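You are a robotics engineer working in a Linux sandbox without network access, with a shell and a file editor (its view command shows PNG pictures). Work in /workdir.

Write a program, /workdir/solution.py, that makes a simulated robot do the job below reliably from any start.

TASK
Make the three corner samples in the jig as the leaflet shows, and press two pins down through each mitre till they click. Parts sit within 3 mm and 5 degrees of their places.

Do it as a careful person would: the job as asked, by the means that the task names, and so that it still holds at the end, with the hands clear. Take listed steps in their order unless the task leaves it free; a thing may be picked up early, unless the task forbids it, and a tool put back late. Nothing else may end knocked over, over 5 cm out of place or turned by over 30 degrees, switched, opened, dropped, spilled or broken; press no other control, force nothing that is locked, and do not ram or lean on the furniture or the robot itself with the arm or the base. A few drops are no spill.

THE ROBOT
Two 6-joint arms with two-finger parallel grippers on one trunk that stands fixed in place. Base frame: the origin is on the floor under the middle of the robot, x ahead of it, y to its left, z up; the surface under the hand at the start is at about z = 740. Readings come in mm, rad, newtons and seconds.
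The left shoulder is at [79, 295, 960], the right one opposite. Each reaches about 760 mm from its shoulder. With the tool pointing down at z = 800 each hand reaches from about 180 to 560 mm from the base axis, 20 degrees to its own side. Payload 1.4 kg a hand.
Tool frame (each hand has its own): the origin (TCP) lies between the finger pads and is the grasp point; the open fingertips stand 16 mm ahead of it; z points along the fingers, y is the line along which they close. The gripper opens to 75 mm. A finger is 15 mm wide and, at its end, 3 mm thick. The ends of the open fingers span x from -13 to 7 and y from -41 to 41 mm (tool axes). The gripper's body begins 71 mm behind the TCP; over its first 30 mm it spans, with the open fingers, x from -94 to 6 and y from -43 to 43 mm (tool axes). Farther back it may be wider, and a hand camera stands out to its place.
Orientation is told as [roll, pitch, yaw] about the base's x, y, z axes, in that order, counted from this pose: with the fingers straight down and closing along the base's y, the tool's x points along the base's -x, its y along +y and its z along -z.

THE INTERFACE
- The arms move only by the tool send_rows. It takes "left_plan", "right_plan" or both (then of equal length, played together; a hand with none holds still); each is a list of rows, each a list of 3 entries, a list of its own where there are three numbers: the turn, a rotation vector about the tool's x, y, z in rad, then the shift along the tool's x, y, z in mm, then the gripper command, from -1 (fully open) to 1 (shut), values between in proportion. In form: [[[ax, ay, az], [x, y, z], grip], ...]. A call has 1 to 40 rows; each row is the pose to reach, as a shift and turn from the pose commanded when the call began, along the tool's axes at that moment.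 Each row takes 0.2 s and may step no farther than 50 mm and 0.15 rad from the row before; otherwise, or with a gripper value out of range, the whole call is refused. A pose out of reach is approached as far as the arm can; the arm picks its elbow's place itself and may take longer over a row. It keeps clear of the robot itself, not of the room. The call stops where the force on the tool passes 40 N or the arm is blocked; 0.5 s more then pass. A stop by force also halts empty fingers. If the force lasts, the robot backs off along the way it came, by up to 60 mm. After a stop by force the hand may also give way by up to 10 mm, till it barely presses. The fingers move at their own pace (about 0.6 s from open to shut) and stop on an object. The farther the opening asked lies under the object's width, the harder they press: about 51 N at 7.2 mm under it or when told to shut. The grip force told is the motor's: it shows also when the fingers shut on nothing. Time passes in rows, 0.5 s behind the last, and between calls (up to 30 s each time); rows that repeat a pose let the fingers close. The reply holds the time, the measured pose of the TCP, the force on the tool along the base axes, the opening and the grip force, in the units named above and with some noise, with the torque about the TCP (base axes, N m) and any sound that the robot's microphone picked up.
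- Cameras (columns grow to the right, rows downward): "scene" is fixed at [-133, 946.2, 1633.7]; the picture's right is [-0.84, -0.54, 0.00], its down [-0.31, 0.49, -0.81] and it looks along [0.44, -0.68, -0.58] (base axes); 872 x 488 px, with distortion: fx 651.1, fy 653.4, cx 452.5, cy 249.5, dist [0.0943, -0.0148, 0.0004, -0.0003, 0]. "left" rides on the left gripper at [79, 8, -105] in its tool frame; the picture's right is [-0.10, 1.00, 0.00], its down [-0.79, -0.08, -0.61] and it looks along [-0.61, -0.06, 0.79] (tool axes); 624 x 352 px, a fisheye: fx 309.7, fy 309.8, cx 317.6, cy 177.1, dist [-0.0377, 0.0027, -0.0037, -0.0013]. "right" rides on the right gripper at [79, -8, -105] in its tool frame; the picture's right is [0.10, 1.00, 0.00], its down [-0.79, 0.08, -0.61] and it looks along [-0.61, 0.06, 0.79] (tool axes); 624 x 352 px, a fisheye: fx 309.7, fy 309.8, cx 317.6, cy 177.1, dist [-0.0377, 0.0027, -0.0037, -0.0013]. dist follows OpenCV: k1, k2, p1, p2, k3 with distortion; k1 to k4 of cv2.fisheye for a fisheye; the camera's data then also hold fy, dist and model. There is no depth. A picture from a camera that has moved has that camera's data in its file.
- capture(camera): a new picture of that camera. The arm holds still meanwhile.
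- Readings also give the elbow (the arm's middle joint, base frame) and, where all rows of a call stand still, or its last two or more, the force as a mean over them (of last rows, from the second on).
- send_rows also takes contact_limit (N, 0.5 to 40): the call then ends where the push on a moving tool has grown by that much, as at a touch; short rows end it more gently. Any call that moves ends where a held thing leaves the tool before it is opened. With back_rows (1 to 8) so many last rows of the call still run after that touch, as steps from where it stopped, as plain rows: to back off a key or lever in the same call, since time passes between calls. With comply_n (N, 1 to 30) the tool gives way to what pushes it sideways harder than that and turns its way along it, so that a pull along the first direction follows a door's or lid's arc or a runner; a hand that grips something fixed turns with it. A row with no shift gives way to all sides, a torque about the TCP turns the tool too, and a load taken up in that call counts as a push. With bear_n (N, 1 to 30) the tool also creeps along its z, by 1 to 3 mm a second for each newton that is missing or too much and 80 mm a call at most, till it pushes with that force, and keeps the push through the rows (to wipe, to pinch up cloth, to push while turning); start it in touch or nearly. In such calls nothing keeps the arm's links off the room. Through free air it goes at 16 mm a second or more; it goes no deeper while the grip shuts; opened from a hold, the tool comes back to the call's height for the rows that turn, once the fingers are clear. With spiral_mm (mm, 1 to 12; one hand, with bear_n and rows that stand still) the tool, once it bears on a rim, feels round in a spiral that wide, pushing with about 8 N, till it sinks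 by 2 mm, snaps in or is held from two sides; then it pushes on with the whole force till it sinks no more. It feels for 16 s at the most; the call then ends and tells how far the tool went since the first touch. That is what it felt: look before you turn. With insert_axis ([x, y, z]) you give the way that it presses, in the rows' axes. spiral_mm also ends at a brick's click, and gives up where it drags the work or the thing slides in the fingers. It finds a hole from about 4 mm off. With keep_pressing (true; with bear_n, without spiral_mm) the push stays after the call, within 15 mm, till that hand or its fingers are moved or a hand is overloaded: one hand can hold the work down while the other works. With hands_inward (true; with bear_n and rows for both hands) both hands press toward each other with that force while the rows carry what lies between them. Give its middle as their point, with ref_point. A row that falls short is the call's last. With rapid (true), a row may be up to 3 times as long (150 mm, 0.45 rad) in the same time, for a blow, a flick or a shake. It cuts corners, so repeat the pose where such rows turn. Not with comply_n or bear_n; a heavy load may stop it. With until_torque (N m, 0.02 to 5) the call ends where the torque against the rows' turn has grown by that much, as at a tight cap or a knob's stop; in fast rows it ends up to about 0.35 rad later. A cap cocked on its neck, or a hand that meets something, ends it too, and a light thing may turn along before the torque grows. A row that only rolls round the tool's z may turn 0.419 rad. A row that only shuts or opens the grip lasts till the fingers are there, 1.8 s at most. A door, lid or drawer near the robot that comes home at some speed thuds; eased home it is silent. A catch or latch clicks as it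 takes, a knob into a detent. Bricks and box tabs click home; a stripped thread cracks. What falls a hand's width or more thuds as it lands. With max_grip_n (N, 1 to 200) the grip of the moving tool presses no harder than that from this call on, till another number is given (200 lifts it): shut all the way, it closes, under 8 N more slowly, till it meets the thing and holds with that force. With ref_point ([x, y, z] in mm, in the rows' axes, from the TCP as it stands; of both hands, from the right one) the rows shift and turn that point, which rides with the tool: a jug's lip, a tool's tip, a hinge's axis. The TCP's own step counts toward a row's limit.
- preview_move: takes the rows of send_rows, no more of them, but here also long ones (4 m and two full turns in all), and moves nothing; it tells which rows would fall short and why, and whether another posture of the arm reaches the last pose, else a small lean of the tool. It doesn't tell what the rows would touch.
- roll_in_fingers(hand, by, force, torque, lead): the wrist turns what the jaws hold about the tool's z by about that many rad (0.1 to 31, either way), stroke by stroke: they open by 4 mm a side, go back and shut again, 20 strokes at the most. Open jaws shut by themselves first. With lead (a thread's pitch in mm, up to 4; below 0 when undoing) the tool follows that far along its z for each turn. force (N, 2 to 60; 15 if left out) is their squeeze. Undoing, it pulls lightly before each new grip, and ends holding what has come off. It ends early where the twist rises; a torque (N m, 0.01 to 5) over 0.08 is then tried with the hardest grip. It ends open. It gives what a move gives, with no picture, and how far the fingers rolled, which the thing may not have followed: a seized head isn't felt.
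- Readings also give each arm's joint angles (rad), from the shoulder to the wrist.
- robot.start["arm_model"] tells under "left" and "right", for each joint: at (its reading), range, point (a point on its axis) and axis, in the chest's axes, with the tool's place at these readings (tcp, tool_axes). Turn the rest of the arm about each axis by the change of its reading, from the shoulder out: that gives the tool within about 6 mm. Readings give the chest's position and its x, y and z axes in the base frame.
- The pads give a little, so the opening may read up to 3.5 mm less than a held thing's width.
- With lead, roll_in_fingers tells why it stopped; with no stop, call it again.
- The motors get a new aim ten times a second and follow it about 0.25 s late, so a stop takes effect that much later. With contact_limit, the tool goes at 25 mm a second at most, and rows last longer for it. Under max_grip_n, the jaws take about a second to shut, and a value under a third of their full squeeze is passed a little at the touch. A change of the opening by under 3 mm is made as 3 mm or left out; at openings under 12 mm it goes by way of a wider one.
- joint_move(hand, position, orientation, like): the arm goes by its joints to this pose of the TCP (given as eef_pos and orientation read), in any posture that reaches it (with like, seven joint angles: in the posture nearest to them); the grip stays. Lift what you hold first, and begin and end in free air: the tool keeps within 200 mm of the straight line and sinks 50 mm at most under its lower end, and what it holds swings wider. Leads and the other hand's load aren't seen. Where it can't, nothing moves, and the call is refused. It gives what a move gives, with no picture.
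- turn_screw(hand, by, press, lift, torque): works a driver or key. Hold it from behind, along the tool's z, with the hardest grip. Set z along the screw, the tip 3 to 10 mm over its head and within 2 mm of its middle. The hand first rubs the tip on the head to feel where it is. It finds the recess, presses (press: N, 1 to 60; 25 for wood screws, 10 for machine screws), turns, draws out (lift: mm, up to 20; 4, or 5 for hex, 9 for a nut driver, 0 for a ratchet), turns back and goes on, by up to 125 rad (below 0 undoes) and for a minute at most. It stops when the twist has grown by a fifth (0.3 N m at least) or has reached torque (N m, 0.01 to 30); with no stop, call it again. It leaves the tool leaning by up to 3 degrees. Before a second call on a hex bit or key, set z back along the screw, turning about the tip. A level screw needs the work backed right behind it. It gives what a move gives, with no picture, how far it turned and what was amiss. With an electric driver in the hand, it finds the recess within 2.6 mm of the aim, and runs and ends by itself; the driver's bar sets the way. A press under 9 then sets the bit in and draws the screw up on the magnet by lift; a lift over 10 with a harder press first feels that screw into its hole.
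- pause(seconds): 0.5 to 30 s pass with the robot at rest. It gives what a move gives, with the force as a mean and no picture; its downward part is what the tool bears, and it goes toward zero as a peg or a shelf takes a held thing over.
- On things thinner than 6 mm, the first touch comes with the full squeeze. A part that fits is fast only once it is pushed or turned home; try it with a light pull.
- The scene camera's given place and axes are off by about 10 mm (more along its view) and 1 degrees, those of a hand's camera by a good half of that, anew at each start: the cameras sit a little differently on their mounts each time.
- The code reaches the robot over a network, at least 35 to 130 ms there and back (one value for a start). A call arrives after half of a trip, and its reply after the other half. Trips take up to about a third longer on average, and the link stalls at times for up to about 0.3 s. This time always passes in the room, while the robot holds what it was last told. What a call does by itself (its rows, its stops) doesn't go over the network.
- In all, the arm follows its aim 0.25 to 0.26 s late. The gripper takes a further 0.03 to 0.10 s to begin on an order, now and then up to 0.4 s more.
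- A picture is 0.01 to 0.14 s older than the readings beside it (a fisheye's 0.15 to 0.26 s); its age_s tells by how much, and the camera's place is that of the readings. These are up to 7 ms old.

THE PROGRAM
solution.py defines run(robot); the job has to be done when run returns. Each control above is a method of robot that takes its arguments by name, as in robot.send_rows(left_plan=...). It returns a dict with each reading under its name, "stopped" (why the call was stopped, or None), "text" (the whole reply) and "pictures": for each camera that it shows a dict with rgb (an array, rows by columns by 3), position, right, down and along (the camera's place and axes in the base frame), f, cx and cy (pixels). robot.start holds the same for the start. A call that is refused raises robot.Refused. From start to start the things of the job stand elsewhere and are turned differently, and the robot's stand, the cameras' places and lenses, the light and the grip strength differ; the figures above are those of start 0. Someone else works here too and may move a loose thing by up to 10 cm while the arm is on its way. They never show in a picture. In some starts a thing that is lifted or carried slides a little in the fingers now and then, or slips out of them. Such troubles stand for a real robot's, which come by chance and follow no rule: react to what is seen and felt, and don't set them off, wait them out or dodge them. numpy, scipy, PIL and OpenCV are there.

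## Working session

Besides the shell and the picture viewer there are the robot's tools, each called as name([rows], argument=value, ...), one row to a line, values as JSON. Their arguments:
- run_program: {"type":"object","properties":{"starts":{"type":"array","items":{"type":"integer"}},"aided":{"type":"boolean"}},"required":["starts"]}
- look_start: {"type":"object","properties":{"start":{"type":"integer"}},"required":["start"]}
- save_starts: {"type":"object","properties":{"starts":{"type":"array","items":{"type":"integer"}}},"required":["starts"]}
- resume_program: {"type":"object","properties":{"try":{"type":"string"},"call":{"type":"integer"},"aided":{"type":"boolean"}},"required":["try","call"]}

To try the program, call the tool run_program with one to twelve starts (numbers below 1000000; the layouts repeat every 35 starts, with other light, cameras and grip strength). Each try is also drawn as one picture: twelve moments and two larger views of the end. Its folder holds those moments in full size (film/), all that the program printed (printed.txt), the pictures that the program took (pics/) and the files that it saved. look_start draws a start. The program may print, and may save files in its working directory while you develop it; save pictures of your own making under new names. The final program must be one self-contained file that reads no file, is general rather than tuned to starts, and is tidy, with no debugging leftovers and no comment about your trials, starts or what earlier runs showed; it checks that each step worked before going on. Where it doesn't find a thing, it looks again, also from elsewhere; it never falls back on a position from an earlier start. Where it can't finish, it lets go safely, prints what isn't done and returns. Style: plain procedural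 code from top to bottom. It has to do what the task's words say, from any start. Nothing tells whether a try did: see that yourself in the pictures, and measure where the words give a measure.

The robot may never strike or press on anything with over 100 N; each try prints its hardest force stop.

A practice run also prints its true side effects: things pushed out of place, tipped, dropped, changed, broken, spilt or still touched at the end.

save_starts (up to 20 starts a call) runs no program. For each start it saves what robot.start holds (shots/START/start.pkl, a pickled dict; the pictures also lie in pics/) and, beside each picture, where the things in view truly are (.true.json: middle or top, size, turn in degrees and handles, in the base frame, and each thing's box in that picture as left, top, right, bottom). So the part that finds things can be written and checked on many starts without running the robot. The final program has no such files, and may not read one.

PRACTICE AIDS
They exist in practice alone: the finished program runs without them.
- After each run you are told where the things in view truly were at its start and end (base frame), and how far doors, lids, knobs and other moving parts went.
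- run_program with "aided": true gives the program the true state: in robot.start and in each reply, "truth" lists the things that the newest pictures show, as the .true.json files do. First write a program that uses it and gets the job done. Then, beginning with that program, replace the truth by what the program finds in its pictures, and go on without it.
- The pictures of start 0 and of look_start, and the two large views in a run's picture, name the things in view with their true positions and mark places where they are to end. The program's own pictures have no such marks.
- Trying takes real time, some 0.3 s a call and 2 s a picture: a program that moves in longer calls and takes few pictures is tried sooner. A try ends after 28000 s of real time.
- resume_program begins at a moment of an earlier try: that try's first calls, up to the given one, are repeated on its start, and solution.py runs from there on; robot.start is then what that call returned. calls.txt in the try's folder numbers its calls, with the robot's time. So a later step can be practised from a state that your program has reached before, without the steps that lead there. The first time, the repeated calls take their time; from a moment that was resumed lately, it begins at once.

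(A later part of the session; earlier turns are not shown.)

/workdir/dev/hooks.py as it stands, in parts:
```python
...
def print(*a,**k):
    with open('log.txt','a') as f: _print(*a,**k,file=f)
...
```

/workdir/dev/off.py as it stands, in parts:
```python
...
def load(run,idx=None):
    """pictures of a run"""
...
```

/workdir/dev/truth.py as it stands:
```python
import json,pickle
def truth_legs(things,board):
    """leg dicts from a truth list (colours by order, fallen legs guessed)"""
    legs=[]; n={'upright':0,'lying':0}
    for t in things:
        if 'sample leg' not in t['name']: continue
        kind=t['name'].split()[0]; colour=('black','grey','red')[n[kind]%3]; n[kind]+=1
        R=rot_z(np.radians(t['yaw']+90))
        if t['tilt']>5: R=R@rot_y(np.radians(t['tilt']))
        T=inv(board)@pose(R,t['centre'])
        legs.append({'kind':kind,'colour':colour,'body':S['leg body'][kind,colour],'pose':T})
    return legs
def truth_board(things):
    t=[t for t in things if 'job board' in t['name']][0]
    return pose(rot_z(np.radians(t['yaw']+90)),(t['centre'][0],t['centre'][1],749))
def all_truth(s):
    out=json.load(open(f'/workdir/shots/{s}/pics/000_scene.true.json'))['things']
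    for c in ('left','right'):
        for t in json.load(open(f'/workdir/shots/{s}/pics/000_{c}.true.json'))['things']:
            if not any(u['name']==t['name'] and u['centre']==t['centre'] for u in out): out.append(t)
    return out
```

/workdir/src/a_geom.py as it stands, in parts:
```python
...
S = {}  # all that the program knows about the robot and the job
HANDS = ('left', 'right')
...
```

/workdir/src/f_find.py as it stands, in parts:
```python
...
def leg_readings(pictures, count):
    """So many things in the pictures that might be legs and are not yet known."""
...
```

run_program(starts=[5,17,32,40,52,67,75,87,102], aided=true)

```text
start 5: the program ran to its end; ended at 1027 s after 774 calls; force stops 0; side effects: none; picture: runs/037_start5/film.png
truly, at the start (base frame, mm): upright sample leg middle [391.0, 330.0, 799.0], turned -85.0 degrees; lying sample leg middle [287.0, -26.0, 764.0], turned 120.0 degrees; upright sample leg middle [267.0, 296.0, 799.0], turned 176.0 degrees; lying sample leg middle [280.0, 125.0, 764.0], turned 142.0 degrees; upright sample leg middle [330.0, 487.0, 799.0], turned -54.0 degrees; lying sample leg middle [297.0, -124.0, 764.0], turned -6.0 degrees; corner sample job board middle [430.0, 68.0, 757.0], turned -90.0 degrees; pinning jig middle [490.0, 68.0, 798.0], turned -90.0 degrees; keepsake button middle [283.0, 588.0, 750.0], turned -90.0 degrees; peg holder middle [283.0, 648.0, 744.0], turned -90.0 degrees
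truly, at the end (base frame, mm): upright sample leg middle [490.0, 228.0, 811.0], turned -90.0 degrees; lying sample leg middle [489.0, 193.0, 850.0], turned -90.0 degrees; upright sample leg middle [267.0, 296.0, 799.0], turned 176.0 degrees; lying sample leg middle [280.0, 125.0, 764.0], turned 142.0 degrees; upright sample leg middle [330.0, 487.0, 799.0], turned -54.0 degrees; lying sample leg middle [297.0, -124.0, 764.0], turned -6.0 degrees; corner pin middle [370.0, 168.0, 761.0], turned -90.0 degrees; corner pin middle [370.0, 128.0, 761.0], turned -90.0 degrees; corner pin middle [370.0, 88.0, 761.0], turned -90.0 degrees; corner pin middle [370.0, 48.0, 761.0], turned -90.0 degrees; corner pin middle [370.0, 8.0, 761.0], turned -90.0 degrees; pinning jig middle [490.0, 68.0, 798.0], turned -90.0 degrees; corner sample job board middle [430.0, 68.0, 757.0], turned -90.0 degrees; leaflet middle [724.0, -5.0, 873.0], turned -89.0 degrees; keepsake button middle [283.0, 588.0, 750.0], turned -90.0 degrees
trials 16 t 1026

start 17: the program ran to its end; ended at 1040 s after 916 calls; force stops 0; side effects: none; picture: runs/037_start17/film.png
truly, at the start (base frame, mm): upright sample leg middle [390.0, 322.0, 799.0], turned -43.0 degrees; lying sample leg middle [342.0, -426.0, 764.0], turned -24.0 degrees; upright sample leg middle [462.0, 257.0, 799.0], turned -32.0 degrees; lying sample leg middle [300.0, 8.0, 764.0], turned 96.0 degrees; upright sample leg middle [406.0, 190.0, 799.0], turned 36.0 degrees; lying sample leg middle [329.0, -138.0, 764.0], turned 76.0 degrees; corner sample job board middle [430.0, -32.0, 757.0], turned -90.0 degrees; pinning jig middle [490.0, -32.0, 798.0], turned -90.0 degrees; keepsake button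 middle [283.0, 488.0, 750.0], turned -90.0 degrees; peg holder middle [283.0, 548.0, 744.0], turned -90.0 degrees; keepsake plate middle [283.0, 588.0, 750.0], turned -90.0 degrees
truly, at the end (base frame, mm): upright sample leg middle [390.0, 322.0, 799.0], turned -43.0 degrees; lying sample leg middle [342.0, -426.0, 764.0], turned -24.0 degrees; upright sample leg middle [462.0, 257.0, 799.0], turned -32.0 degrees; lying sample leg middle [300.0, 8.0, 764.0], turned 96.0 degrees; upright sample leg middle [491.0, -122.0, 811.0], turned -90.0 degrees; lying sample leg middle [491.0, -158.0, 846.0], turned -90.0 degrees; corner pin middle [370.0, -132.0, 761.0], turned -90.0 degrees; pinning jig middle [491.0, -32.0, 798.0], turned -90.0 degrees; corner sample job board middle [430.0, -32.0, 757.0], turned -90.0 degrees; keepsake button middle [283.0, 488.0, 750.0], turned -90.0 degrees; peg holder middle [283.0, 548.0, 744.0], turned -90.0 degrees; keepsake plate middle [283.0, 588.0, 750.0], turned -90.0 degrees; leaflet middle [738.0, -17.0, 873.0], turned -93.0 degrees
trials 22 t 1040

start 32: the program ran to its end; ended at 1031 s after 822 calls; force stops 0; side effects: none; picture: runs/037_start32/film.png
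truly, at the start (base frame, mm): upright sample leg middle [251.0, 400.0, 799.0], turned 13.0 degrees; lying sample leg middle [338.0, -343.0, 764.0], turned 79.0 degrees; upright sample leg middle [492.0, 439.0, 799.0], turned 144.0 degrees; lying sample leg middle [408.0, -352.0, 764.0], turned 77.0 degrees; upright sample leg middle [472.0, 278.0, 799.0], turned 110.0 degrees; lying sample leg middle [226.0, -343.0, 764.0], turned -94.0 degrees; pinning jig middle [440.0, 18.0, 798.0], turned -90.0 degrees; corner sample job board middle [380.0, 18.0, 757.0], turned -90.0 degrees; leaflet middle [702.0, 16.0, 873.0], turned -97.0 degrees
truly, at the end (base frame, mm): upright sample leg middle [441.0, 178.0, 811.0], turned -90.0 degrees; lying sample leg middle [440.0, 143.0, 846.0], turned -90.0 degrees; upright sample leg middle [492.0, 439.0, 799.0], turned 144.0 degrees; lying sample leg middle [408.0, -352.0, 764.0], turned 77.0 degrees; upright sample leg middle [472.0, 278.0, 799.0], turned 110.0 degrees; lying sample leg middle [226.0, -343.0, 764.0], turned -94.0 degrees; corner pin middle [320.0, 78.0, 761.0], turned -90.0 degrees; corner pin middle [320.0, 38.0, 761.0], turned -90.0 degrees; corner pin middle [320.0, -2.0, 761.0], turned -90.0 degrees; corner pin middle [320.0, -82.0, 761.0], turned -90.0 degrees; pinning jig middle [440.0, 18.0, 798.0], turned -90.0 degrees; corner sample job board middle [380.0, 18.0, 757.0], turned -90.0 degrees; leaflet middle [702.0, 16.0, 873.0], turned -97.0 degrees; keepsake button middle [233.0, 538.0, 750.0], turned -90.0 degrees
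trials 18 t 1031

start 40: the program ran to its end; ended at 1024 s after 978 calls; force stops 0; side effects: none; picture: runs/037_start40/film.png
truly, at the start (base frame, mm): upright sample leg middle [391.0, 330.0, 799.0], turned -84.0 degrees; lying sample leg middle [287.0, -26.0, 764.0], turned 120.0 degrees; upright sample leg middle [267.0, 296.0, 799.0], turned 176.0 degrees; lying sample leg middle [279.0, 125.0, 764.0], turned 142.0 degrees; upright sample leg middle [330.0, 487.0, 799.0], turned -54.0 degrees; lying sample leg middle [297.0, -124.0, 764.0], turned -5.0 degrees; corner sample job board middle [430.0, 68.0, 757.0], turned -90.0 degrees; pinning jig middle [490.0, 68.0, 798.0], turned -90.0 degrees; keepsake button middle [283.0, 588.0, 750.0], turned -90.0 degrees; peg holder middle [283.0, 648.0, 744.0], turned -90.0 degrees
truly, at the end (base frame, mm): upright sample leg middle [491.0, 229.0, 811.0], turned -90.0 degrees; lying sample leg middle [490.0, 193.0, 850.0], turned -90.0 degrees; upright sample leg middle [267.0, 296.0, 799.0], turned 176.0 degrees; lying sample leg middle [280.0, 125.0, 764.0], turned 142.0 degrees; upright sample leg middle [330.0, 487.0, 799.0], turned -54.0 degrees; lying sample leg middle [297.0, -124.0, 764.0], turned -5.0 degrees; corner pin middle [370.0, 168.0, 761.0], turned -90.0 degrees; corner pin middle [370.0, 128.0, 761.0], turned -90.0 degrees; corner pin middle [370.0, 88.0, 761.0], turned -90.0 degrees; corner pin middle [370.0, 48.0, 761.0], turned -90.0 degrees; pinning jig middle [491.0, 68.0, 798.0], turned -90.0 degrees; corner sample job board middle [430.0, 68.0, 757.0], turned -90.0 degrees; leaflet middle [724.0, -5.0, 873.0], turned -89.0 degrees; keepsake button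 middle [283.0, 588.0, 750.0], turned -90.0 degrees
trials 25 t 1024

start 52: the program ran to its end; ended at 1027 s after 961 calls; force stops 0; side effects: none; picture: runs/037_start52/film.png
truly, at the start (base frame, mm): upright sample leg middle [390.0, 322.0, 799.0], turned -43.0 degrees; lying sample leg middle [342.0, -426.0, 764.0], turned -24.0 degrees; upright sample leg middle [462.0, 257.0, 799.0], turned -32.0 degrees; lying sample leg middle [300.0, 8.0, 764.0], turned 96.0 degrees; upright sample leg middle [406.0, 190.0, 799.0], turned 36.0 degrees; lying sample leg middle [329.0, -138.0, 764.0], turned 76.0 degrees; corner sample job board middle [430.0, -32.0, 757.0], turned -90.0 degrees; pinning jig middle [490.0, -32.0, 798.0], turned -90.0 degrees; keepsake button middle [283.0, 488.0, 750.0], turned -90.0 degrees; peg holder middle [283.0, 548.0, 744.0], turned -90.0 degrees; keepsake plate middle [283.0, 588.0, 750.0], turned -90.0 degrees
truly, at the end (base frame, mm): upright sample leg middle [390.0, 322.0, 799.0], turned -43.0 degrees; lying sample leg middle [342.0, -426.0, 764.0], turned -24.0 degrees; upright sample leg middle [462.0, 257.0, 799.0], turned -32.0 degrees; lying sample leg middle [300.0, 8.0, 764.0], turned 96.0 degrees; upright sample leg middle [491.0, -122.0, 811.0], turned -90.0 degrees; lying sample leg middle [489.0, -158.0, 850.0], turned -90.0 degrees; corner pin middle [370.0, -12.0, 761.0], turned -90.0 degrees; corner pin middle [370.0, -52.0, 761.0], turned -90.0 degrees; corner pin middle [370.0, -92.0, 761.0], turned -90.0 degrees; corner pin middle [370.0, -132.0, 761.0], turned -90.0 degrees; pinning jig middle [490.0, -32.0, 798.0], turned -90.0 degrees; corner sample job board middle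 [430.0, -32.0, 757.0], turned -90.0 degrees; keepsake button middle [283.0, 488.0, 750.0], turned -90.0 degrees; peg holder middle [283.0, 548.0, 744.0], turned -90.0 degrees; keepsake plate middle [283.0, 588.0, 750.0], turned -90.0 degrees; leaflet middle [738.0, -17.0, 873.0], turned -93.0 degrees
trials 25 t 1027

start 67: the program ran to its end; ended at 1038 s after 850 calls; force stops 0; side effects: none; picture: runs/037_start67/film.png
truly, at the start (base frame, mm): upright sample leg middle [251.0, 400.0, 799.0], turned 13.0 degrees; lying sample leg middle [338.0, -343.0, 764.0], turned 79.0 degrees; upright sample leg middle [492.0, 439.0, 799.0], turned 144.0 degrees; lying sample leg middle [408.0, -352.0, 764.0], turned 77.0 degrees; upright sample leg middle [472.0, 278.0, 799.0], turned 110.0 degrees; lying sample leg middle [226.0, -343.0, 764.0], turned -94.0 degrees; pinning jig middle [440.0, 18.0, 798.0], turned -90.0 degrees; corner sample job board middle [380.0, 18.0, 757.0], turned -90.0 degrees; leaflet middle [702.0, 16.0, 873.0], turned -97.0 degrees
truly, at the end (base frame, mm): upright sample leg middle [440.0, 178.0, 811.0], turned -90.0 degrees; lying sample leg middle [439.0, 143.0, 850.0], turned -89.0 degrees; upright sample leg middle [492.0, 439.0, 799.0], turned 144.0 degrees; lying sample leg middle [408.0, -352.0, 764.0], turned 77.0 degrees; upright sample leg middle [472.0, 278.0, 799.0], turned 110.0 degrees; lying sample leg middle [226.0, -343.0, 764.0], turned -94.0 degrees; corner pin middle [320.0, 78.0, 761.0], turned -90.0 degrees; corner pin middle [320.0, 38.0, 761.0], turned -90.0 degrees; corner pin middle [320.0, -2.0, 761.0], turned -90.0 degrees; corner pin middle [320.0, -42.0, 761.0], turned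 -90.0 degrees; pinning jig middle [440.0, 18.0, 798.0], turned -90.0 degrees; corner sample job board middle [380.0, 18.0, 757.0], turned -90.0 degrees; keepsake button middle [233.0, 538.0, 750.0], turned -90.0 degrees; leaflet middle [702.0, 16.0, 873.0], turned -97.0 degrees; peg holder middle [233.0, 598.0, 744.0], turned -90.0 degrees
trials 20 t 1038

start 75: the program ran to its end; ended at 1002 s after 924 calls; force stops 0; side effects: none; picture: runs/037_start75/film.png
truly, at the start (base frame, mm): upright sample leg middle [391.0, 330.0, 799.0], turned -85.0 degrees; lying sample leg middle [287.0, -26.0, 764.0], turned 120.0 degrees; upright sample leg middle [267.0, 296.0, 799.0], turned 176.0 degrees; lying sample leg middle [280.0, 125.0, 764.0], turned 142.0 degrees; upright sample leg middle [330.0, 487.0, 799.0], turned -54.0 degrees; lying sample leg middle [297.0, -124.0, 764.0], turned -6.0 degrees; corner sample job board middle [430.0, 68.0, 757.0], turned -90.0 degrees; pinning jig middle [490.0, 68.0, 798.0], turned -90.0 degrees; keepsake button middle [283.0, 588.0, 750.0], turned -90.0 degrees; peg holder middle [283.0, 648.0, 744.0], turned -90.0 degrees
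truly, at the end (base frame, mm): upright sample leg middle [491.0, 228.0, 811.0], turned -90.0 degrees; lying sample leg middle [490.0, 193.0, 852.0], turned -90.0 degrees; upright sample leg middle [267.0, 296.0, 799.0], turned 176.0 degrees; lying sample leg middle [280.0, 125.0, 764.0], turned 142.0 degrees; upright sample leg middle [330.0, 487.0, 799.0], turned -54.0 degrees; lying sample leg middle [297.0, -124.0, 764.0], turned -6.0 degrees; corner pin middle [370.0, 168.0, 761.0], turned -90.0 degrees; corner pin middle [370.0, 128.0, 761.0], turned -90.0 degrees; corner pin middle [370.0, 88.0, 761.0], turned -90.0 degrees; corner pin middle [370.0, 48.0, 761.0], turned -90.0 degrees; pinning jig middle [491.0, 68.0, 798.0], turned -90.0 degrees; corner sample job board middle [430.0, 68.0, 757.0], turned -90.0 degrees; leaflet middle [724.0, -5.0, 873.0], turned -89.0 degrees; keepsake button middle [283.0, 588.0, 750.0], turned -90.0 degrees
trials 23 t 1002

start 87: the program ran to its end; ended at 1021 s after 763 calls; force stops 0; side effects: none; picture: runs/037_start87/film.png
truly, at the start (base frame, mm): upright sample leg middle [390.0, 322.0, 799.0], turned -43.0 degrees; lying sample leg middle [342.0, -425.0, 764.0], turned -24.0 degrees; upright sample leg middle [462.0, 257.0, 799.0], turned -32.0 degrees; lying sample leg middle [300.0, 8.0, 764.0], turned 96.0 degrees; upright sample leg middle [406.0, 190.0, 799.0], turned 36.0 degrees; lying sample leg middle [329.0, -137.0, 764.0], turned 76.0 degrees; corner sample job board middle [430.0, -32.0, 757.0], turned -90.0 degrees; pinning jig middle [490.0, -32.0, 798.0], turned -90.0 degrees; keepsake button middle [283.0, 488.0, 750.0], turned -90.0 degrees
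truly, at the end (base frame, mm): upright sample leg middle [390.0, 322.0, 799.0], turned -43.0 degrees; lying sample leg middle [342.0, -425.0, 764.0], turned -24.0 degrees; upright sample leg middle [462.0, 257.0, 799.0], turned -32.0 degrees; lying sample leg middle [300.0, 8.0, 764.0], turned 96.0 degrees; upright sample leg middle [491.0, -122.0, 811.0], turned -90.0 degrees; lying sample leg middle [490.0, -157.0, 852.0], turned -90.0 degrees; corner pin middle [370.0, 68.0, 761.0], turned -90.0 degrees; corner pin middle [370.0, 28.0, 761.0], turned -90.0 degrees; corner pin middle [370.0, -12.0, 761.0], turned -90.0 degrees; corner pin middle [370.0, -52.0, 761.0], turned -90.0 degrees; pinning jig middle [491.0, -32.0, 798.0], turned -90.0 degrees; corner sample job board middle [430.0, -32.0, 757.0], turned -90.0 degrees; keepsake button middle [283.0, 488.0, 750.0], turned -90.0 degrees; peg holder middle [283.0, 548.0, 744.0], turned -90.0 degrees; keepsake plate middle [283.0, 588.0, 750.0], turned -90.0 degrees; leaflet middle [738.0, -16.0, 873.0], turned -93.0 degrees
trials 15 t 1021

start 102: the program crashed; ended at 506 s after 178 calls; force stops 0; side effects: none; picture: runs/037_start102/film.png
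truly, at the start (base frame, mm): upright sample leg middle [251.0, 400.0, 799.0], turned 13.0 degrees; lying sample leg middle [338.0, -343.0, 764.0], turned 79.0 degrees; upright sample leg middle [492.0, 439.0, 799.0], turned 144.0 degrees; lying sample leg middle [408.0, -352.0, 764.0], turned 77.0 degrees; upright sample leg middle [472.0, 278.0, 799.0], turned 110.0 degrees; lying sample leg middle [226.0, -343.0, 764.0], turned -94.0 degrees; corner sample job board middle [380.0, 18.0, 757.0], turned -90.0 degrees; pinning jig middle [440.0, 18.0, 798.0], turned -90.0 degrees
truly, at the end (base frame, mm): upright sample leg middle [251.0, 400.0, 799.0], turned 13.0 degrees; lying sample leg middle [338.0, -343.0, 764.0], turned 79.0 degrees; upright sample leg middle [492.0, 439.0, 799.0], turned 144.0 degrees; lying sample leg middle [408.0, -352.0, 764.0], turned 77.0 degrees; upright sample leg middle [472.0, 278.0, 799.0], turned 110.0 degrees; lying sample leg middle [226.0, -343.0, 764.0], turned -94.0 degrees; corner pin middle [320.0, 78.0, 761.0], turned -90.0 degrees; corner pin middle [320.0, 38.0, 761.0], turned -90.0 degrees; corner pin middle [320.0, -2.0, 761.0], turned -90.0 degrees; corner pin middle [320.0, -42.0, 761.0], turned -90.0 degrees; keepsake button middle [233.0, 538.0, 750.0], turned -90.0 degrees; peg holder middle [233.0, 598.0, 744.0], turned -90.0 degrees; keepsake plate middle [233.0, 638.0, 750.0], turned -90.0 degrees
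trials 0 t 506
Traceback (most recent call last):
  File "solution.py", line 2183, in run
    ms=[plan_move(l) for l in station_legs(c)]
        ~~~~~~~~~^^^
  File "solution.py", line 1136, in plan_move
    move = plan_from(leg, world, [start_place(leg)], [])
                                  ~~~~~~~~~~~^^^^^
  File "solution.py", line 1017, in start_place
    lift = 50 if leg['kind'] == 'upright' and norm((leg['pose'] - seat(leg))[:2, 3]) < 10 else 25
                                                    ~~~~~~~~~~~~^~~~~~~~~~~
TypeError: unsupported operand type(s) for -: 'NoneType' and 'float'
```

```bash
cd /workdir; cat > t93.py <<'EOF'
import sys,glob,pickle,re,numpy as np
def pt(s):
    m=re.search(r'\[\s*(-?\d+)\s+(-?\d+)\s+(-?\d+)\] y(-?\d+) t(-?\d+)',s or '')
    return [int(v) for v in m.groups()] if m else [99]*5
def sym(s):
    x,y,z,_,t=pt(s)
    return 'o' if abs(x)<=1 and abs(z)<=1 and t<=3 else 'X' if abs(x)>12 or z<-5 else '(%d,%d,%d)'%(x,z,t)
rs=[r for run in sys.argv[1:] for d in sorted(glob.glob('/workdir/runs/'+run+'*/recs.pkl')) for r in pickle.load(open(d,'rb'))]
for t in sorted({round(np.degrees(r['P'][0])) for r in rs}):
    Q=[r for r in rs if round(np.degrees(r['P'][0]))==t]
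    print(t,'plain',' '.join('%.1f/%.1f%s'%(r['down'][0],r['down'][2],sym(r['t2'])) for r in Q if 'path' not in r))
    for r in sorted([r for r in Q if 'path' in r],key=lambda r:r['path'][-2,0]):
        print('  ','%.1f/%.1f'%(r['down'][0],r['down'][2]),sym(r['t0']),sym(r['free']),' '.join('%.1f,%.0f'%(p[0],p[2]) for p in r['path']),sym(r['t2']))
EOF
python t93.py 037
```

```text
6 plain -0.2/2.7o -0.4/3.2o -1.1/7.7o -0.2/1.9o -0.4/6.3o -0.1/4.0o -0.3/5.5(-1,6,10) 0.3/4.8o
   -0.3/5.3 (-1,6,6) (-2,6,13) -12.1,106 -13.0,111 -12.4,119 (-2,6,14)
   -0.8/4.0 (0,3,6) o -11.7,103 -13.0,111 -12.8,118 (0,0,4)
   0.0/8.1 (-1,9,6) o -11.4,108 -11.4,112 -9.7,121 o
   -0.7/5.7 (0,5,6) (0,6,9) -11.4,109 -10.4,110 -11.1,111 -11.5,120 (-1,6,11)
   0.3/3.8 (0,6,6) o -11.0,106 -10.9,113 -10.4,121 o
   0.1/4.3 (-1,4,6) o -11.2,103 -11.2,103 -10.5,111 -10.5,118 o
   -0.6/4.2 (-1,4,6) o -11.8,103 -11.0,105 -10.3,111 -9.9,119 o
   -0.2/5.9 (-1,6,7) (-1,6,11) -11.4,104 -10.9,104 -10.1,113 -9.1,120 o
   -1.0/9.0 (-1,9,6) o -11.2,110 -9.5,111 -8.3,120 o
8 plain -1.0/7.4(-1,6,22) -0.8/3.3o -1.2/4.8(-1,6,14) -1.5/6.2o -0.9/6.4o -1.5/9.1(-1,0,4) -1.1/7.7o
   -1.0/7.3 (0,7,7) (0,6,12) -11.7,106 -13.8,111 -12.5,120 (0,6,13)
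   -1.5/8.4 (-1,8,8) o -11.9,108 -9.9,110 -13.2,113 -13.4,118 o
   -0.8/5.0 (0,7,8) (0,6,13) -12.3,107 -13.0,111 -12.5,119 (-1,6,14)
   -1.1/5.7 (0,6,8) (-1,6,11) -13.5,112 -13.1,113 -13.0,113 -12.9,119 (-1,6,11)
   -1.0/5.6 (-1,6,9) (-1,6,12) -11.8,105 -11.3,105 -12.3,112 -12.0,120 (-1,6,14)
   -0.6/5.0 (-1,6,8) (-1,6,12) -11.7,104 -11.6,105 -12.1,112 -11.1,120 (-1,6,13)
   -1.0/5.2 (-1,8,9) o -12.1,106 -11.3,106 -11.7,112 -10.3,119 o
   -1.3/6.1 (-2,6,9) (-2,6,12) -12.0,107 -12.3,107 -11.7,111 -10.4,118 (-2,6,14)
   -0.5/5.9 (-1,6,8) (-1,6,8) -11.9,106 -11.4,106 -11.0,111 -10.1,119 (-2,6,14)
   -0.5/6.2 (0,6,9) (0,6,12) -11.4,105 -11.0,105 -10.4,112 -8.8,119 o
   -2.1/6.7 (-3,8,9) (0,0,5) -13.5,108 -12.5,108 -9.6,112 -8.5,119 o
   -2.1/6.4 (-1,7,9) (-1,6,13) -13.1,106 -9.1,113 -8.0,121 o
11 plain 
   -0.4/9.2 (-1,9,11) (-2,7,13) -11.8,108 -14.3,111 -13.2,117 (-2,6,14)
   -1.3/7.8 (-2,7,12) (-2,6,15) -12.6,108 -12.7,108 -14.3,111 -12.5,120 (-2,6,13)
   -1.0/7.8 (-1,7,11) (-1,6,12) -11.8,107 -13.4,112 -12.3,120 (-1,6,13)
   -1.6/7.5 (-2,8,11) (0,0,4) -12.9,107 -12.4,108 -13.2,111 -10.5,121 o
   -1.0/8.6 (0,8,10) (-1,6,13) -12.2,108 -13.0,110 -10.8,118 (-1,6,14)
   -0.4/9.9 (-1,8,10) (-2,6,17) -11.7,107 -12.2,107 -12.8,111 -10.2,121 (-1,4,39)
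   -0.4/5.0 (0,8,11) (-1,6,17) -11.6,104 -12.3,104 -12.8,110 -11.3,119 (0,4,39)
   -1.9/6.2 (-2,6,11) (-2,6,12) -12.9,104 -13.0,105 -12.6,111 -10.6,119 (-2,6,13)
   -0.9/6.3 (-2,6,11) (-2,6,14) -12.5,106 -11.9,112 -11.0,119 (-2,6,14)
   -0.5/6.0 (-1,8,11) (-1,6,14) -12.0,104 -12.1,105 -11.8,111 -9.8,120 (-1,6,14)
   -1.0/6.7 (-1,6,11) (-1,6,14) -12.4,107 -11.8,112 -10.7,118 (-1,6,14)
   -1.6/8.2 (0,7,11) (0,6,12) -12.0,109 -11.7,114 -12.0,118 (0,6,12)
   -1.8/8.1 (-1,8,11) o -12.4,107 -11.0,107 -11.6,112 -10.2,119 o
   -0.3/8.1 (-1,7,10) (-1,6,20) -12.5,107 -11.4,112 -10.5,118 (-1,4,39)
   -0.3/8.9 (0,10,11) (0,7,17) -11.8,107 -11.3,113 -9.4,120 (0,4,39)
   -1.9/8.4 (-1,7,11) (-2,6,14) -12.5,105 -11.2,112 -10.2,120 (-2,6,14)
   -1.1/8.8 (0,7,11) (-1,7,17) -11.9,107 -10.9,112 -9.0,119 (-1,4,39)
   -1.0/6.6 (-1,7,11) (-1,6,14) -12.5,107 -10.6,113 -10.3,120 (-1,6,14)
   -2.0/7.6 (-1,7,11) (-1,6,14) -13.0,106 -12.1,106 -10.1,112 -8.8,120 o
   -0.5/6.3 (0,9,10) (-1,6,14) -12.2,107 -12.4,106 -10.0,112 -8.3,120 o
   -1.4/7.6 (-2,7,11) (-2,6,13) -13.0,108 -12.3,108 -9.9,113 -10.1,119 o
   -0.6/9.9 (-1,13,11) (1,8,17) -10.2,112 -9.5,114 -9.4,119 (0,4,39)
   -0.9/7.2 (-1,9,11) o -12.7,106 -11.4,107 -9.5,112 -8.5,119 o
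   -1.2/8.2 (0,6,10) (0,6,13) -11.7,106 -9.5,112 -8.8,119 o
   -1.9/8.0 (-1,7,11) (-1,6,13) -13.2,106 -9.2,112 -9.0,119 o
   -2.1/9.1 (-1,8,12) (-1,6,13) -11.8,107 -9.0,114 -9.1,118 o
17 plain 
   -1.5/9.4 (-2,12,17) (-1,6,25) -13.4,108 -13.3,109 -15.4,110 -12.7,121 (-1,4,39)
   -2.4/8.3 (-1,7,17) (0,6,26) -13.7,106 -15.0,111 -12.7,119 (0,4,39)
   -1.6/7.1 (-1,8,19) (1,6,29) -13.7,106 -14.2,106 -14.7,110 -11.4,119 (0,4,39)
   -2.8/7.5 (-2,9,17) (0,5,33) -14.3,105 -14.2,106 -14.6,111 -13.1,119 (0,4,37)
   -2.1/8.0 (-1,7,17) (-1,6,22) -12.8,105 -13.0,104 -14.4,111 -13.2,119 (-2,6,14)
   -1.6/6.2 (-2,6,18) (-1,6,28) -13.5,105 -13.5,106 -14.4,111 -12.5,119 (-1,4,38)
   -0.6/9.7 (0,8,18) (-2,7,16) -11.7,107 -14.3,111 -11.9,120 (-2,6,14)
   -1.4/8.2 (-1,8,17) (1,5,33) -13.6,106 -14.9,105 -14.1,110 -10.9,119 (0,4,39)
   -1.7/8.0 (-1,7,16) (1,6,28) -12.6,107 -12.9,106 -13.9,112 -12.6,118 (0,4,38)
   -1.8/8.2 (-2,8,17) (-1,6,21) -13.4,107 -13.8,112 -11.9,119 (-1,6,13)
   -0.9/5.9 (-2,7,17) (1,6,30) -12.9,105 -13.8,111 -13.6,119 (-1,4,39)
   -0.5/7.7 (0,8,17) (-1,6,20) -12.4,107 -13.7,111 -12.2,118 (-1,6,14)
   -1.5/5.6 (-2,8,19) (1,6,33) -13.6,106 -13.6,112 -11.0,119 (-1,4,39)
   -2.6/11.1 (-1,8,17) (-1,6,23) -12.7,107 -12.9,107 -13.6,110 -12.6,118 (-1,4,39)
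   -1.7/9.0 (-2,7,16) (-2,6,19) -11.6,106 -12.1,105 -13.5,112 -12.3,119 (-2,4,39)
   -2.2/10.4 (-1,9,17) (0,6,23) -13.0,107 -13.5,111 -12.1,119 (-1,4,39)
   -1.4/6.1 (-2,6,17) (-2,6,23) -12.6,102 -13.5,111 -13.3,116 (-1,4,39)
   -2.4/7.4 (-2,7,17) (-1,5,26) -13.6,104 -14.3,105 -13.4,112 -12.4,118 (-1,4,38)
   -1.8/7.0 (-1,7,17) (-1,6,15) -13.1,105 -13.4,111 -12.4,119 (-1,6,13)
   -1.8/8.0 (-3,9,17) (-2,6,23) -13.5,106 -13.4,110 -10.8,119 o
   -0.4/9.5 (-1,13,17) (1,6,29) -13.2,111 -12.8,112 -13.3,112 -11.5,121 (-1,4,36)
   -1.4/7.5 (-1,7,17) (-1,6,21) -12.7,105 -13.3,111 -11.4,119 (-1,6,13)
   -1.9/6.7 (-2,8,18) (0,5,33) -15.0,107 -13.3,111 -11.6,120 (0,4,38)
   -0.1/6.4 (0,8,17) (0,6,22) -11.6,104 -13.1,111 -11.7,119 (0,4,39)
   -1.9/7.9 (-2,7,17) (-1,5,29) -13.4,105 -13.0,112 -11.2,119 (-2,4,38)
   -0.6/9.7 (-1,11,18) (0,6,31) -12.8,109 -13.0,112 -11.9,118 (-1,4,37)
   -1.8/7.8 (-1,8,18) (1,6,32) -12.8,105 -13.0,111 -12.4,118 (0,4,37)
   -1.5/7.6 (-1,7,16) (-1,6,23) -13.3,105 -13.0,111 -12.2,118 (-2,6,14)
   -1.6/8.9 (-2,9,18) (-2,6,18) -12.2,107 -11.1,107 -12.9,110 -10.8,123 (-1,4,38)
   -1.7/10.0 (-1,8,17) (-2,6,18) -12.4,104 -12.1,105 -12.9,112 -12.8,119 (-2,4,36)
   -1.0/7.6 (-1,7,18) (-1,6,21) -11.8,105 -12.8,110 -10.9,119 (-1,6,13)
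   -3.4/10.6 (-3,8,16) (-2,5,14) -13.9,106 -12.8,113 -12.4,121 (-2,6,12)
   -1.6/8.7 (0,8,17) (0,6,24) -12.6,105 -12.6,111 -11.3,119 (0,4,39)
   -2.0/7.5 (-2,7,17) (0,5,33) -13.6,105 -12.6,110 -10.9,119 (-1,4,38)
   -1.5/7.0 (-1,7,17) (1,5,33) -13.2,104 -12.6,109 -9.6,119 (0,4,39)
   -1.4/9.3 (-2,9,17) (-1,6,25) -12.8,105 -11.8,105 -12.5,114 -11.0,123 (-1,4,38)
   -1.0/7.0 (-2,9,17) (0,5,29) -13.7,105 -12.5,111 -10.7,118 (0,4,38)
   -1.9/8.8 (-3,8,17) (-1,6,26) -13.4,108 -13.7,108 -12.5,111 -10.0,124 (-1,4,39)
   -1.9/7.6 (-2,9,18) (-2,6,19) -13.6,109 -13.9,108 -12.3,109 -11.0,120 (-1,4,39)
   -1.6/7.1 (-2,7,17) (0,5,34) -12.9,102 -12.1,110 -11.2,116 (-1,4,39)
   -0.6/6.3 (0,7,18) (0,6,22) -12.8,105 -13.1,105 -12.1,112 -10.9,119 (-1,6,14)
   -1.1/7.4 (-2,8,16) (-1,6,22) -13.5,107 -12.0,112 -10.4,119 (-1,4,37)
   0.7/9.8 (-1,13,18) (-1,10,20) -11.2,108 -11.3,108 -12.0,112 -12.7,119 (-1,9,15)
   -2.3/8.5 (-2,7,17) (-2,6,23) -13.4,107 -12.0,111 -10.1,120 o
   -1.5/7.6 (-3,11,18) (-2,6,21) -14.2,110 -14.0,110 -12.0,111 -9.4,119 (-1,4,39)
   -2.5/11.2 (-1,9,17) (-1,6,22) -13.3,107 -12.0,112 -10.0,121 (-1,4,39)
   -1.2/6.5 (-1,9,17) (-1,6,19) -11.7,105 -11.3,105 -11.9,110 -10.8,119 (0,4,39)
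   -1.3/6.0 (-1,7,18) (1,6,31) -13.1,106 -13.3,106 -11.9,111 -10.1,119 (-1,4,38)
   -1.8/6.6 (-2,6,18) (0,6,31) -12.4,105 -11.8,111 -9.6,121 (-1,4,39)
   -1.0/9.3 (-1,12,17) (1,6,31) -12.8,108 -11.7,113 -8.9,121 (0,4,39)
   -2.3/8.3 (-2,7,16) (-2,6,16) -14.1,106 -14.7,106 -11.6,112 -10.1,119 o
   -2.9/7.9 (-3,9,17) (0,6,32) -14.4,107 -14.5,107 -11.6,111 -9.6,120 (-2,4,38)
   -1.3/8.0 (-3,8,17) (-1,6,26) -13.5,107 -11.3,112 -9.8,119 (-2,4,38)
   -0.7/10.6 (0,9,17) (-1,7,17) -11.8,106 -11.3,111 -8.5,119 o
   -0.7/6.4 (-2,6,17) (0,6,32) -12.0,105 -12.7,104 -11.2,112 -10.3,115 (-1,4,37)
   -0.7/5.8 (-2,6,17) (0,5,32) -12.2,102 -11.9,102 -11.2,108 -8.4,126 (-1,4,39)
   -1.9/7.9 (-2,7,16) (-1,6,25) -13.7,105 -11.2,112 -11.0,118 (-1,6,14)
   -1.2/7.6 (-2,9,17) (0,6,30) -11.9,107 -11.8,107 -11.1,113 -8.8,123 (-2,4,39)
   -1.0/10.9 (-1,11,17) (-1,7,17) -11.5,111 -11.4,110 -11.1,113 -11.5,121 (-1,4,38)
   -1.9/7.7 (-1,7,18) (1,6,32) -13.5,105 -10.8,112 -9.4,118 (0,4,38)
   -1.9/7.5 (-2,8,18) (0,6,31) -13.6,107 -13.7,107 -10.7,112 -9.0,118 (-1,4,38)
   -1.4/5.4 (-1,8,17) (1,5,32) -12.8,103 -10.7,111 -9.7,120 (0,4,38)
   0.6/11.8 (0,15,19) (2,10,25) -10.3,109 -10.5,112 -8.3,120 (-3,8,50)
   -2.3/7.6 (-2,8,18) (0,6,32) -13.6,105 -10.5,112 -9.9,119 (-1,4,38)
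   1.9/6.5 (1,9,17) (1,7,27) -9.3,104 -9.2,104 -10.4,111 -11.0,119 (-1,4,38)
   -1.5/7.0 (-1,7,17) (1,5,33) -13.8,106 -10.3,112 -9.0,117 (-1,4,36)
   -2.2/7.2 (-1,7,18) (1,5,32) -13.6,104 -10.0,112 -10.0,120 (0,4,38)
   -2.3/8.5 (-1,8,17) (-1,6,15) -14.6,107 -9.9,112 -8.8,118 o
   -2.5/8.1 (-3,7,17) (-2,6,14) -13.1,104 -8.0,114 -9.2,119 o
20 plain 
   -1.4/4.9 (-2,7,20) (0,5,34) -13.6,102 -14.8,110 -13.5,119 (-1,4,37)
   -0.7/8.8 (1,8,20) (1,6,31) -12.1,104 -12.7,104 -14.4,110 -12.9,119 (0,4,39)
   -0.8/9.0 (0,8,20) (-2,6,21) -11.9,105 -11.6,105 -13.8,112 -12.6,118 (-2,4,39)
   -1.4/6.2 (-2,8,20) (0,5,33) -14.2,105 -13.7,112 -11.0,120 (0,4,38)
   -1.8/5.8 (-2,6,21) (-2,5,30) -12.8,101 -13.6,110 -10.5,124 (-1,4,39)
   -1.7/7.1 (-2,6,20) (-1,5,33) -12.5,102 -13.2,111 -11.9,119 (-2,4,37)
   -1.9/6.2 (-1,6,20) (-1,6,22) -13.0,103 -13.0,110 -10.9,119 (0,4,39)
   -1.3/10.6 (1,9,20) (1,6,29) -11.9,106 -12.3,105 -13.0,110 -10.0,120 (-1,4,39)
   -1.2/5.2 (-2,6,21) (0,5,34) -12.9,103 -12.6,102 -13.0,112 -10.7,120 (-1,4,38)
   -1.9/8.1 (-2,7,20) (0,6,31) -13.3,106 -12.9,111 -10.4,119 (-2,4,37)
   -2.4/7.4 (-2,7,21) (-1,5,28) -13.7,105 -12.8,111 -10.1,119 o
   -0.9/8.8 (-1,7,20) (-2,6,22) -11.6,105 -11.5,105 -12.8,111 -12.7,119 (-2,4,39)
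   -0.4/6.0 (-1,9,20) (-1,6,23) -12.0,103 -12.3,103 -12.8,110 -12.2,118 (0,4,39)
   -2.4/6.0 (-3,6,21) (-3,6,22) -13.6,102 -12.3,112 -11.7,118 (-2,4,39)
   -1.3/7.6 (-1,7,20) (0,6,28) -13.2,105 -12.3,111 -9.8,120 (-1,4,38)
   -2.6/7.7 (-3,7,20) (-1,5,31) -13.7,105 -13.9,106 -12.1,111 -10.7,119 (-2,4,38)
   -0.9/8.1 (0,7,20) (-1,6,22) -12.2,105 -12.1,111 -10.5,119 (0,4,36)
   -0.3/7.5 (0,7,20) (-1,6,24) -11.4,103 -11.1,103 -12.0,110 -9.9,119 (-1,4,39)
   -0.1/8.3 (0,8,21) (-1,6,26) -11.8,104 -11.9,110 -10.2,118 (-1,4,39)
   -2.2/8.1 (-2,8,20) (0,5,30) -14.2,106 -11.8,113 -10.7,119 (0,4,38)
   -2.4/8.1 (-3,9,21) (-1,6,14) -13.5,105 -11.7,111 -10.2,119 (-1,6,13)
   -2.6/7.7 (-2,8,20) (0,5,35) -15.1,107 -11.6,111 -9.0,119 (0,4,38)
   -2.2/6.9 (-2,7,20) (0,6,32) -13.3,103 -13.1,103 -11.6,111 -10.2,119 (-1,4,36)
   -2.0/8.6 (-2,7,20) (0,5,35) -14.1,105 -15.2,105 -11.3,113 -9.9,120 (-1,4,39)
   -0.7/8.7 (-1,8,21) (-1,6,25) -11.8,105 -11.3,114 -10.5,125 (-1,4,39)
   -2.4/6.9 (-2,7,20) (0,5,34) -13.1,102 -12.8,103 -11.3,111 -10.2,119 (-1,4,38)
   -1.3/8.5 (-1,8,20) (-1,6,24) -11.8,104 -11.3,115 -9.7,119 (-1,4,39)
   0.2/10.8 (0,12,21) (0,6,28) -11.0,107 -11.1,114 -10.9,121 (-1,4,39)
   -1.8/5.6 (-2,6,20) (0,5,34) -13.4,102 -12.5,103 -11.0,109 -8.2,118 (-1,5,39)
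   -1.1/10.6 (-3,15,20) (0,9,32) -13.7,110 -13.5,111 -11.0,112 -10.0,118 (-3,8,47)
   -1.4/5.3 (-2,6,20) (0,6,32) -12.1,103 -10.0,111 -9.0,119 (-1,4,38)
   -2.1/7.1 (-2,7,20) (-1,5,34) -13.5,104 -13.7,103 -9.9,112 -8.8,118 (-2,4,38)
   -0.1/8.5 (0,8,21) (0,6,29) -11.3,105 -9.8,113 -9.1,119 (-1,4,39)
```

```bash
cd /workdir; cat runs/037_start102/log.txt | head -30; python - <<'EOF'
import pickle,glob,numpy as np
np.set_printoptions(precision=1,suppress=True,linewidth=200)
for f in sorted(glob.glob('/workdir/runs/037_start102/c*.pkl'))[:16]:
    d=pickle.load(open(f,'rb')); p=d['pic']; print(f[-7:-4],d['hand'],'%.2f %d'%(p['fit']['score'],p['fit']['due']),p['located'],d['board'][:3,3],d['mount'][:3,3])
EOF
cat ov.py | head -30; python ov.py 2 1 037_start102:1,2,3,4
```

```text
 found 1 14 missing [('upright', 'red'), ('upright', 'grey')]
 found 1 18 missing [('upright', 'red'), ('upright', 'grey')]
 found 0.7 22 missing [('upright', 'red'), ('upright', 'grey')]
 found 0.5 28 missing [('upright', 'red'), ('upright', 'grey')]
 found 0.2 34 missing [('upright', 'grey')]
 found 0 38 missing [('upright', 'grey')]
 found 0 42 missing [('upright', 'grey')]
001 left 0.57 1157 True [380.  24. 749.] [  87.8    8.2 -114.5]
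002 right 0.58 997 True [380.  24. 749.] [ 76.6  -7.8 -98.8]
003 left 0.58 859 True [380.  24. 749.] [  87.8    8.2 -114.5]
004 left 0.66 421 True [380.  24. 749.] [  87.8    8.2 -114.5]
005 left 0.59 379 True [380.  24. 749.] [  87.8    8.2 -114.5]
006 left 0.57 506 True [380.  24. 749.] [  87.8    8.2 -114.5]
007 left 0.57 661 True [380.  24. 749.] [  87.8    8.2 -114.5]
008 left 0.61 764 True [380.  24. 749.] [  87.8    8.2 -114.5]
009 right 0.62 636 True [380.  24. 749.] [ 76.6  -7.8 -98.8]
010 right 0.58 793 True [380.  24. 749.] [ 76.6  -7.8 -98.8]
011 right 0.67 354 True [380.  24. 749.] [ 76.6  -7.8 -98.8]
012 right 0.60 494 True [380.  24. 749.] [ 76.6  -7.8 -98.8]
013 right 0.54 570 True [380.  24. 749.] [ 76.6  -7.8 -98.8]
014 right 0.53 562 True [380.  24. 749.] [ 76.6  -7.8 -98.8]
015 left 0.66 277 True [380.  24. 749.] [  87.8    8.2 -114.5]
016 right 0.62 511 True [380.  24. 749.] [ 76.6  -7.8 -98.8]
# ov.py cols scale run[:idx,idx..] ... : pictures (upright) with the believed model drawn on
exec(open('/workdir/dev/off.py').read())
cols=int(sys.argv[1]); sc=float(sys.argv[2]); ims=[]; crop=None; plain=False
for a in sys.argv[3:]:
    if a=='plain': plain=True; continue
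    if a=='lines': plain=False; continue
    if ':' not in a: crop=list(map(int,a.split(','))); continue
    run,idx=a.split(':'); run=os.path.basename(glob.glob('/workdir/runs/'+run+'*')[0]) if '_' in run else run
    for n in map(int,idx.split(',')):
        p=load(run,[n])[0]; d=p['d']
        items=[(S['board body'],EYE),(S['jig body'],EYE)]+[(S['leg body'][k,c],T) for k,c,T in d['legs'] if T is not None]
        if d['holds']: items.append((S['leg body'][d['holds']],p['tool']@d['grasp'])); p['own']=p['own'][:-1]
        im=draw(p,[] if plain else items,sc)[::-1,::-1]
        if crop: im=im[int(crop[1]*sc):int(crop[3]*sc),int(crop[0]*sc):int(crop[2]*sc)]
        im=np.ascontiguousarray(im); cv2.putText(im,'%s %d'%(run[-3:],n),(3,14),0,0.5,(0,255,255),1); ims.append(im)
h=max(i.shape[0] for i in ims); w=max(i.shape[1] for i in ims); M=np.zeros(((len(ims)+cols-1)//cols*h,cols*w,3),np.uint8)
for k,i in enumerate(ims): M[k//cols*h:k//cols*h+i.shape[0],k%cols*w:k%cols*w+i.shape[1]]=i
cv2.imwrite('/workdir/tmp/o.png',M)
```

View /workdir/tmp/o.png

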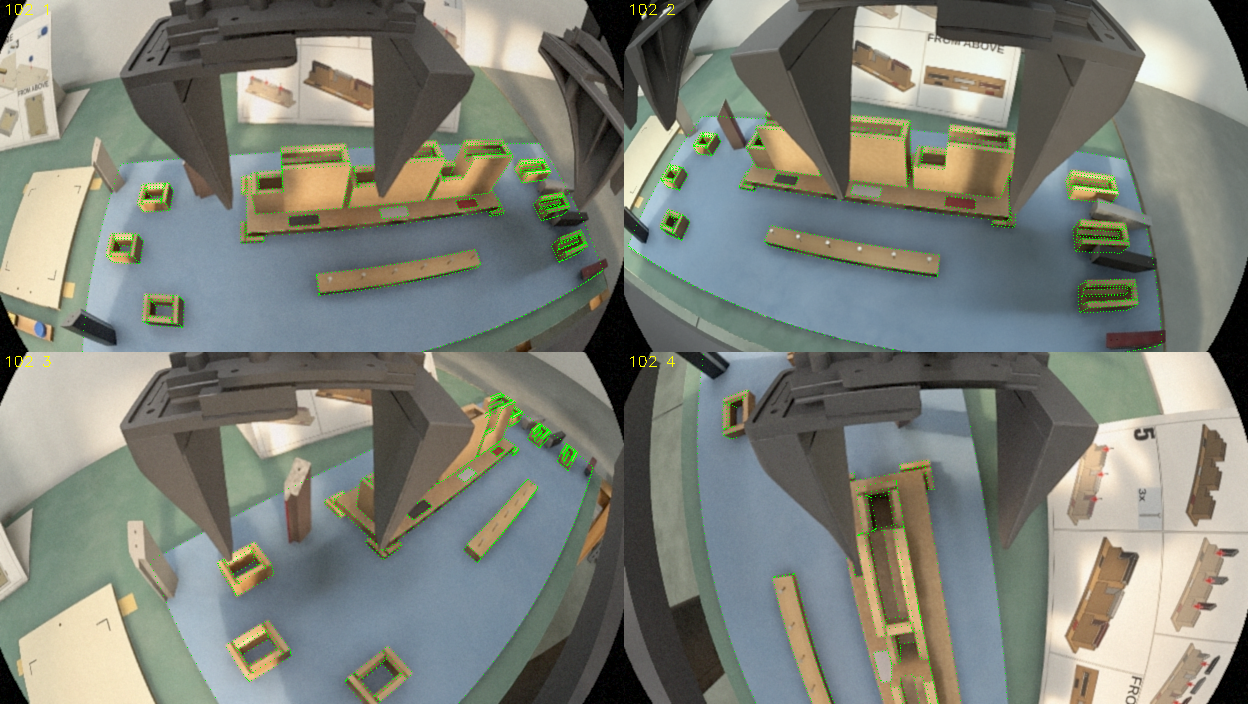

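```bash
cd /workdir; cat t27.py; cat > t94.py <<'EOF'
exec(open('dev/off.py').read())
run=sys.argv[1]; n=int(sys.argv[2]); pics=load(run,range(3,n+1))
for h in HANDS: S[h]={'holds':None}
rs=leg_readings(pics,9)
for r in rs:
    b=r['best']; print(b['kind'],b['pose'][:3,3].round(),b['pose'][2,:3],'score %.2f cover %.2f worth %.2f lead %.2f'%(b['score'],b['cover'],b['worth'],r['lead']),{k:round(v,1) for k,v in r['misfits'].items()},r['views'])
ims=[np.hstack([p['rgb'][::2,::2,::-1],cv2.cvtColor(((p['votes']+1)*127).astype(np.uint8),cv2.COLOR_GRAY2BGR)])[::-1,::-1] for p in pics[:6]]
cv2.imwrite('tmp/o.png',np.vstack([np.hstack(ims[k:k+2]) for k in (0,2,4)]))
EOF
python t94.py 037_start102 14
```

```text
exec(open('dev/off.py').read())
def report(legs,th):
    out=[]
    for l in S['legs']:
        k=[i for i,t in enumerate(legs) if (t['kind'],t['colour'])==(l['kind'],l['colour'])][0]
        if l['pose'] is None: out.append(l['colour'][0]+l['kind'][0]+':--'); continue
        e=offset(l['pose'],legs[k]['pose']); out.append('%s%s%s:%.1f/%.0f'%(l['colour'][0],l['kind'][0],'*'*bool(th[k]['tilt']),norm(e[:3]),np.degrees(norm(e[3:]))))
    return ' '.join(out)
if __name__=='__main__':
  for run in sys.argv[1:]:
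    run=glob.glob('runs/'+run)[0]; s=int(run.split('start')[1]); pics=load(run[5:],range(3,19)); legs,th=run_truth(run[5:])
    for h in HANDS: S[h]={'holds':None}
    for n,strict in ((10,1),(16,1),(16,0.5)):
        t=time.time(); rest=name_legs(leg_readings(pics[:n],len(missing_legs())+3),strict)
        print(s,n,report(legs,th),'%.0fs'%(time.time()-t),*['[%s %.2f %.2f lead %.2f v%d k%.2f %s]'%(r['best']['pose'][:2,3].round(),r['best']['score'],r['best']['cover'],r['lead'],r['views'],r['upright']['worth']-r['lying']['worth'],np.array(list(r['misfits'].values())).round(1)) for r in rest[:max(1,len(missing_legs()))]])
        if not missing_legs(): break
    pickle.dump([l['pose'] for l in S['legs']],open(run+'/found.pkl','wb'))
lying [  28. -370.   14.] [ 0. -0.  1.] score 0.57 cover 0.65 worth 1.00 lead 0.19 {'red': np.float64(3.3), 'grey': np.float64(0.0), 'black': np.float64(3.2)} 5
lying [-153. -361.   14.] [0.01 0.01 1.  ] score 0.59 cover 0.59 worth 0.99 lead 0.29 {'red': np.float64(0.0), 'grey': np.float64(9.7), 'black': np.float64(9.0)} 5
lying [ -42. -361.   14.] [-0.01  0.    1.  ] score 0.45 cover 0.64 worth 0.88 lead 0.12 {'red': np.float64(2.4), 'grey': np.float64(3.3), 'black': np.float64(0.0)} 5
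upright [ 92. 260.  50.] [-0. -0.  1.] score 0.61 cover 0.32 worth 0.87 lead 0.37 {'red': np.float64(1.8), 'grey': np.float64(4.2), 'black': np.float64(4.7)} 5
upright [-128.  382.   50.] [ 0. -0.  1.] score 0.51 cover 0.37 worth 0.80 lead 0.26 {'red': np.float64(2.6), 'grey': np.float64(2.3), 'black': np.float64(0.0)} 4
upright [112. 421.  50.] [0. 0. 1.] score 0.57 cover -0.09 worth 0.62 lead 0.26 {'red': np.float64(3.6), 'grey': np.float64(1.1), 'black': np.float64(4.5)} 3
upright [-130.  388.   50.] [ 0.01 -0.    1.  ] score 0.31 cover 0.35 worth 0.58 lead 0.09 {'red': np.float64(2.3), 'grey': np.float64(1.9), 'black': np.float64(0.1)} 3
lying [  92. -467.   -7.] [ 1.   -0.01 -0.03] score 0.11 cover 0.11 worth 0.17 lead 0.02 {'red': np.float64(3.2), 'grey': np.float64(0.0), 'black': np.float64(2.0)} 2
upright [256.  29.  63.] [-0.69 -0.72  0.02] score 0.11 cover 0.07 worth 0.14 lead 0.01 {'red': np.float64(1.6), 'grey': np.float64(4.6), 'black': np.float64(5.0)} 5
```

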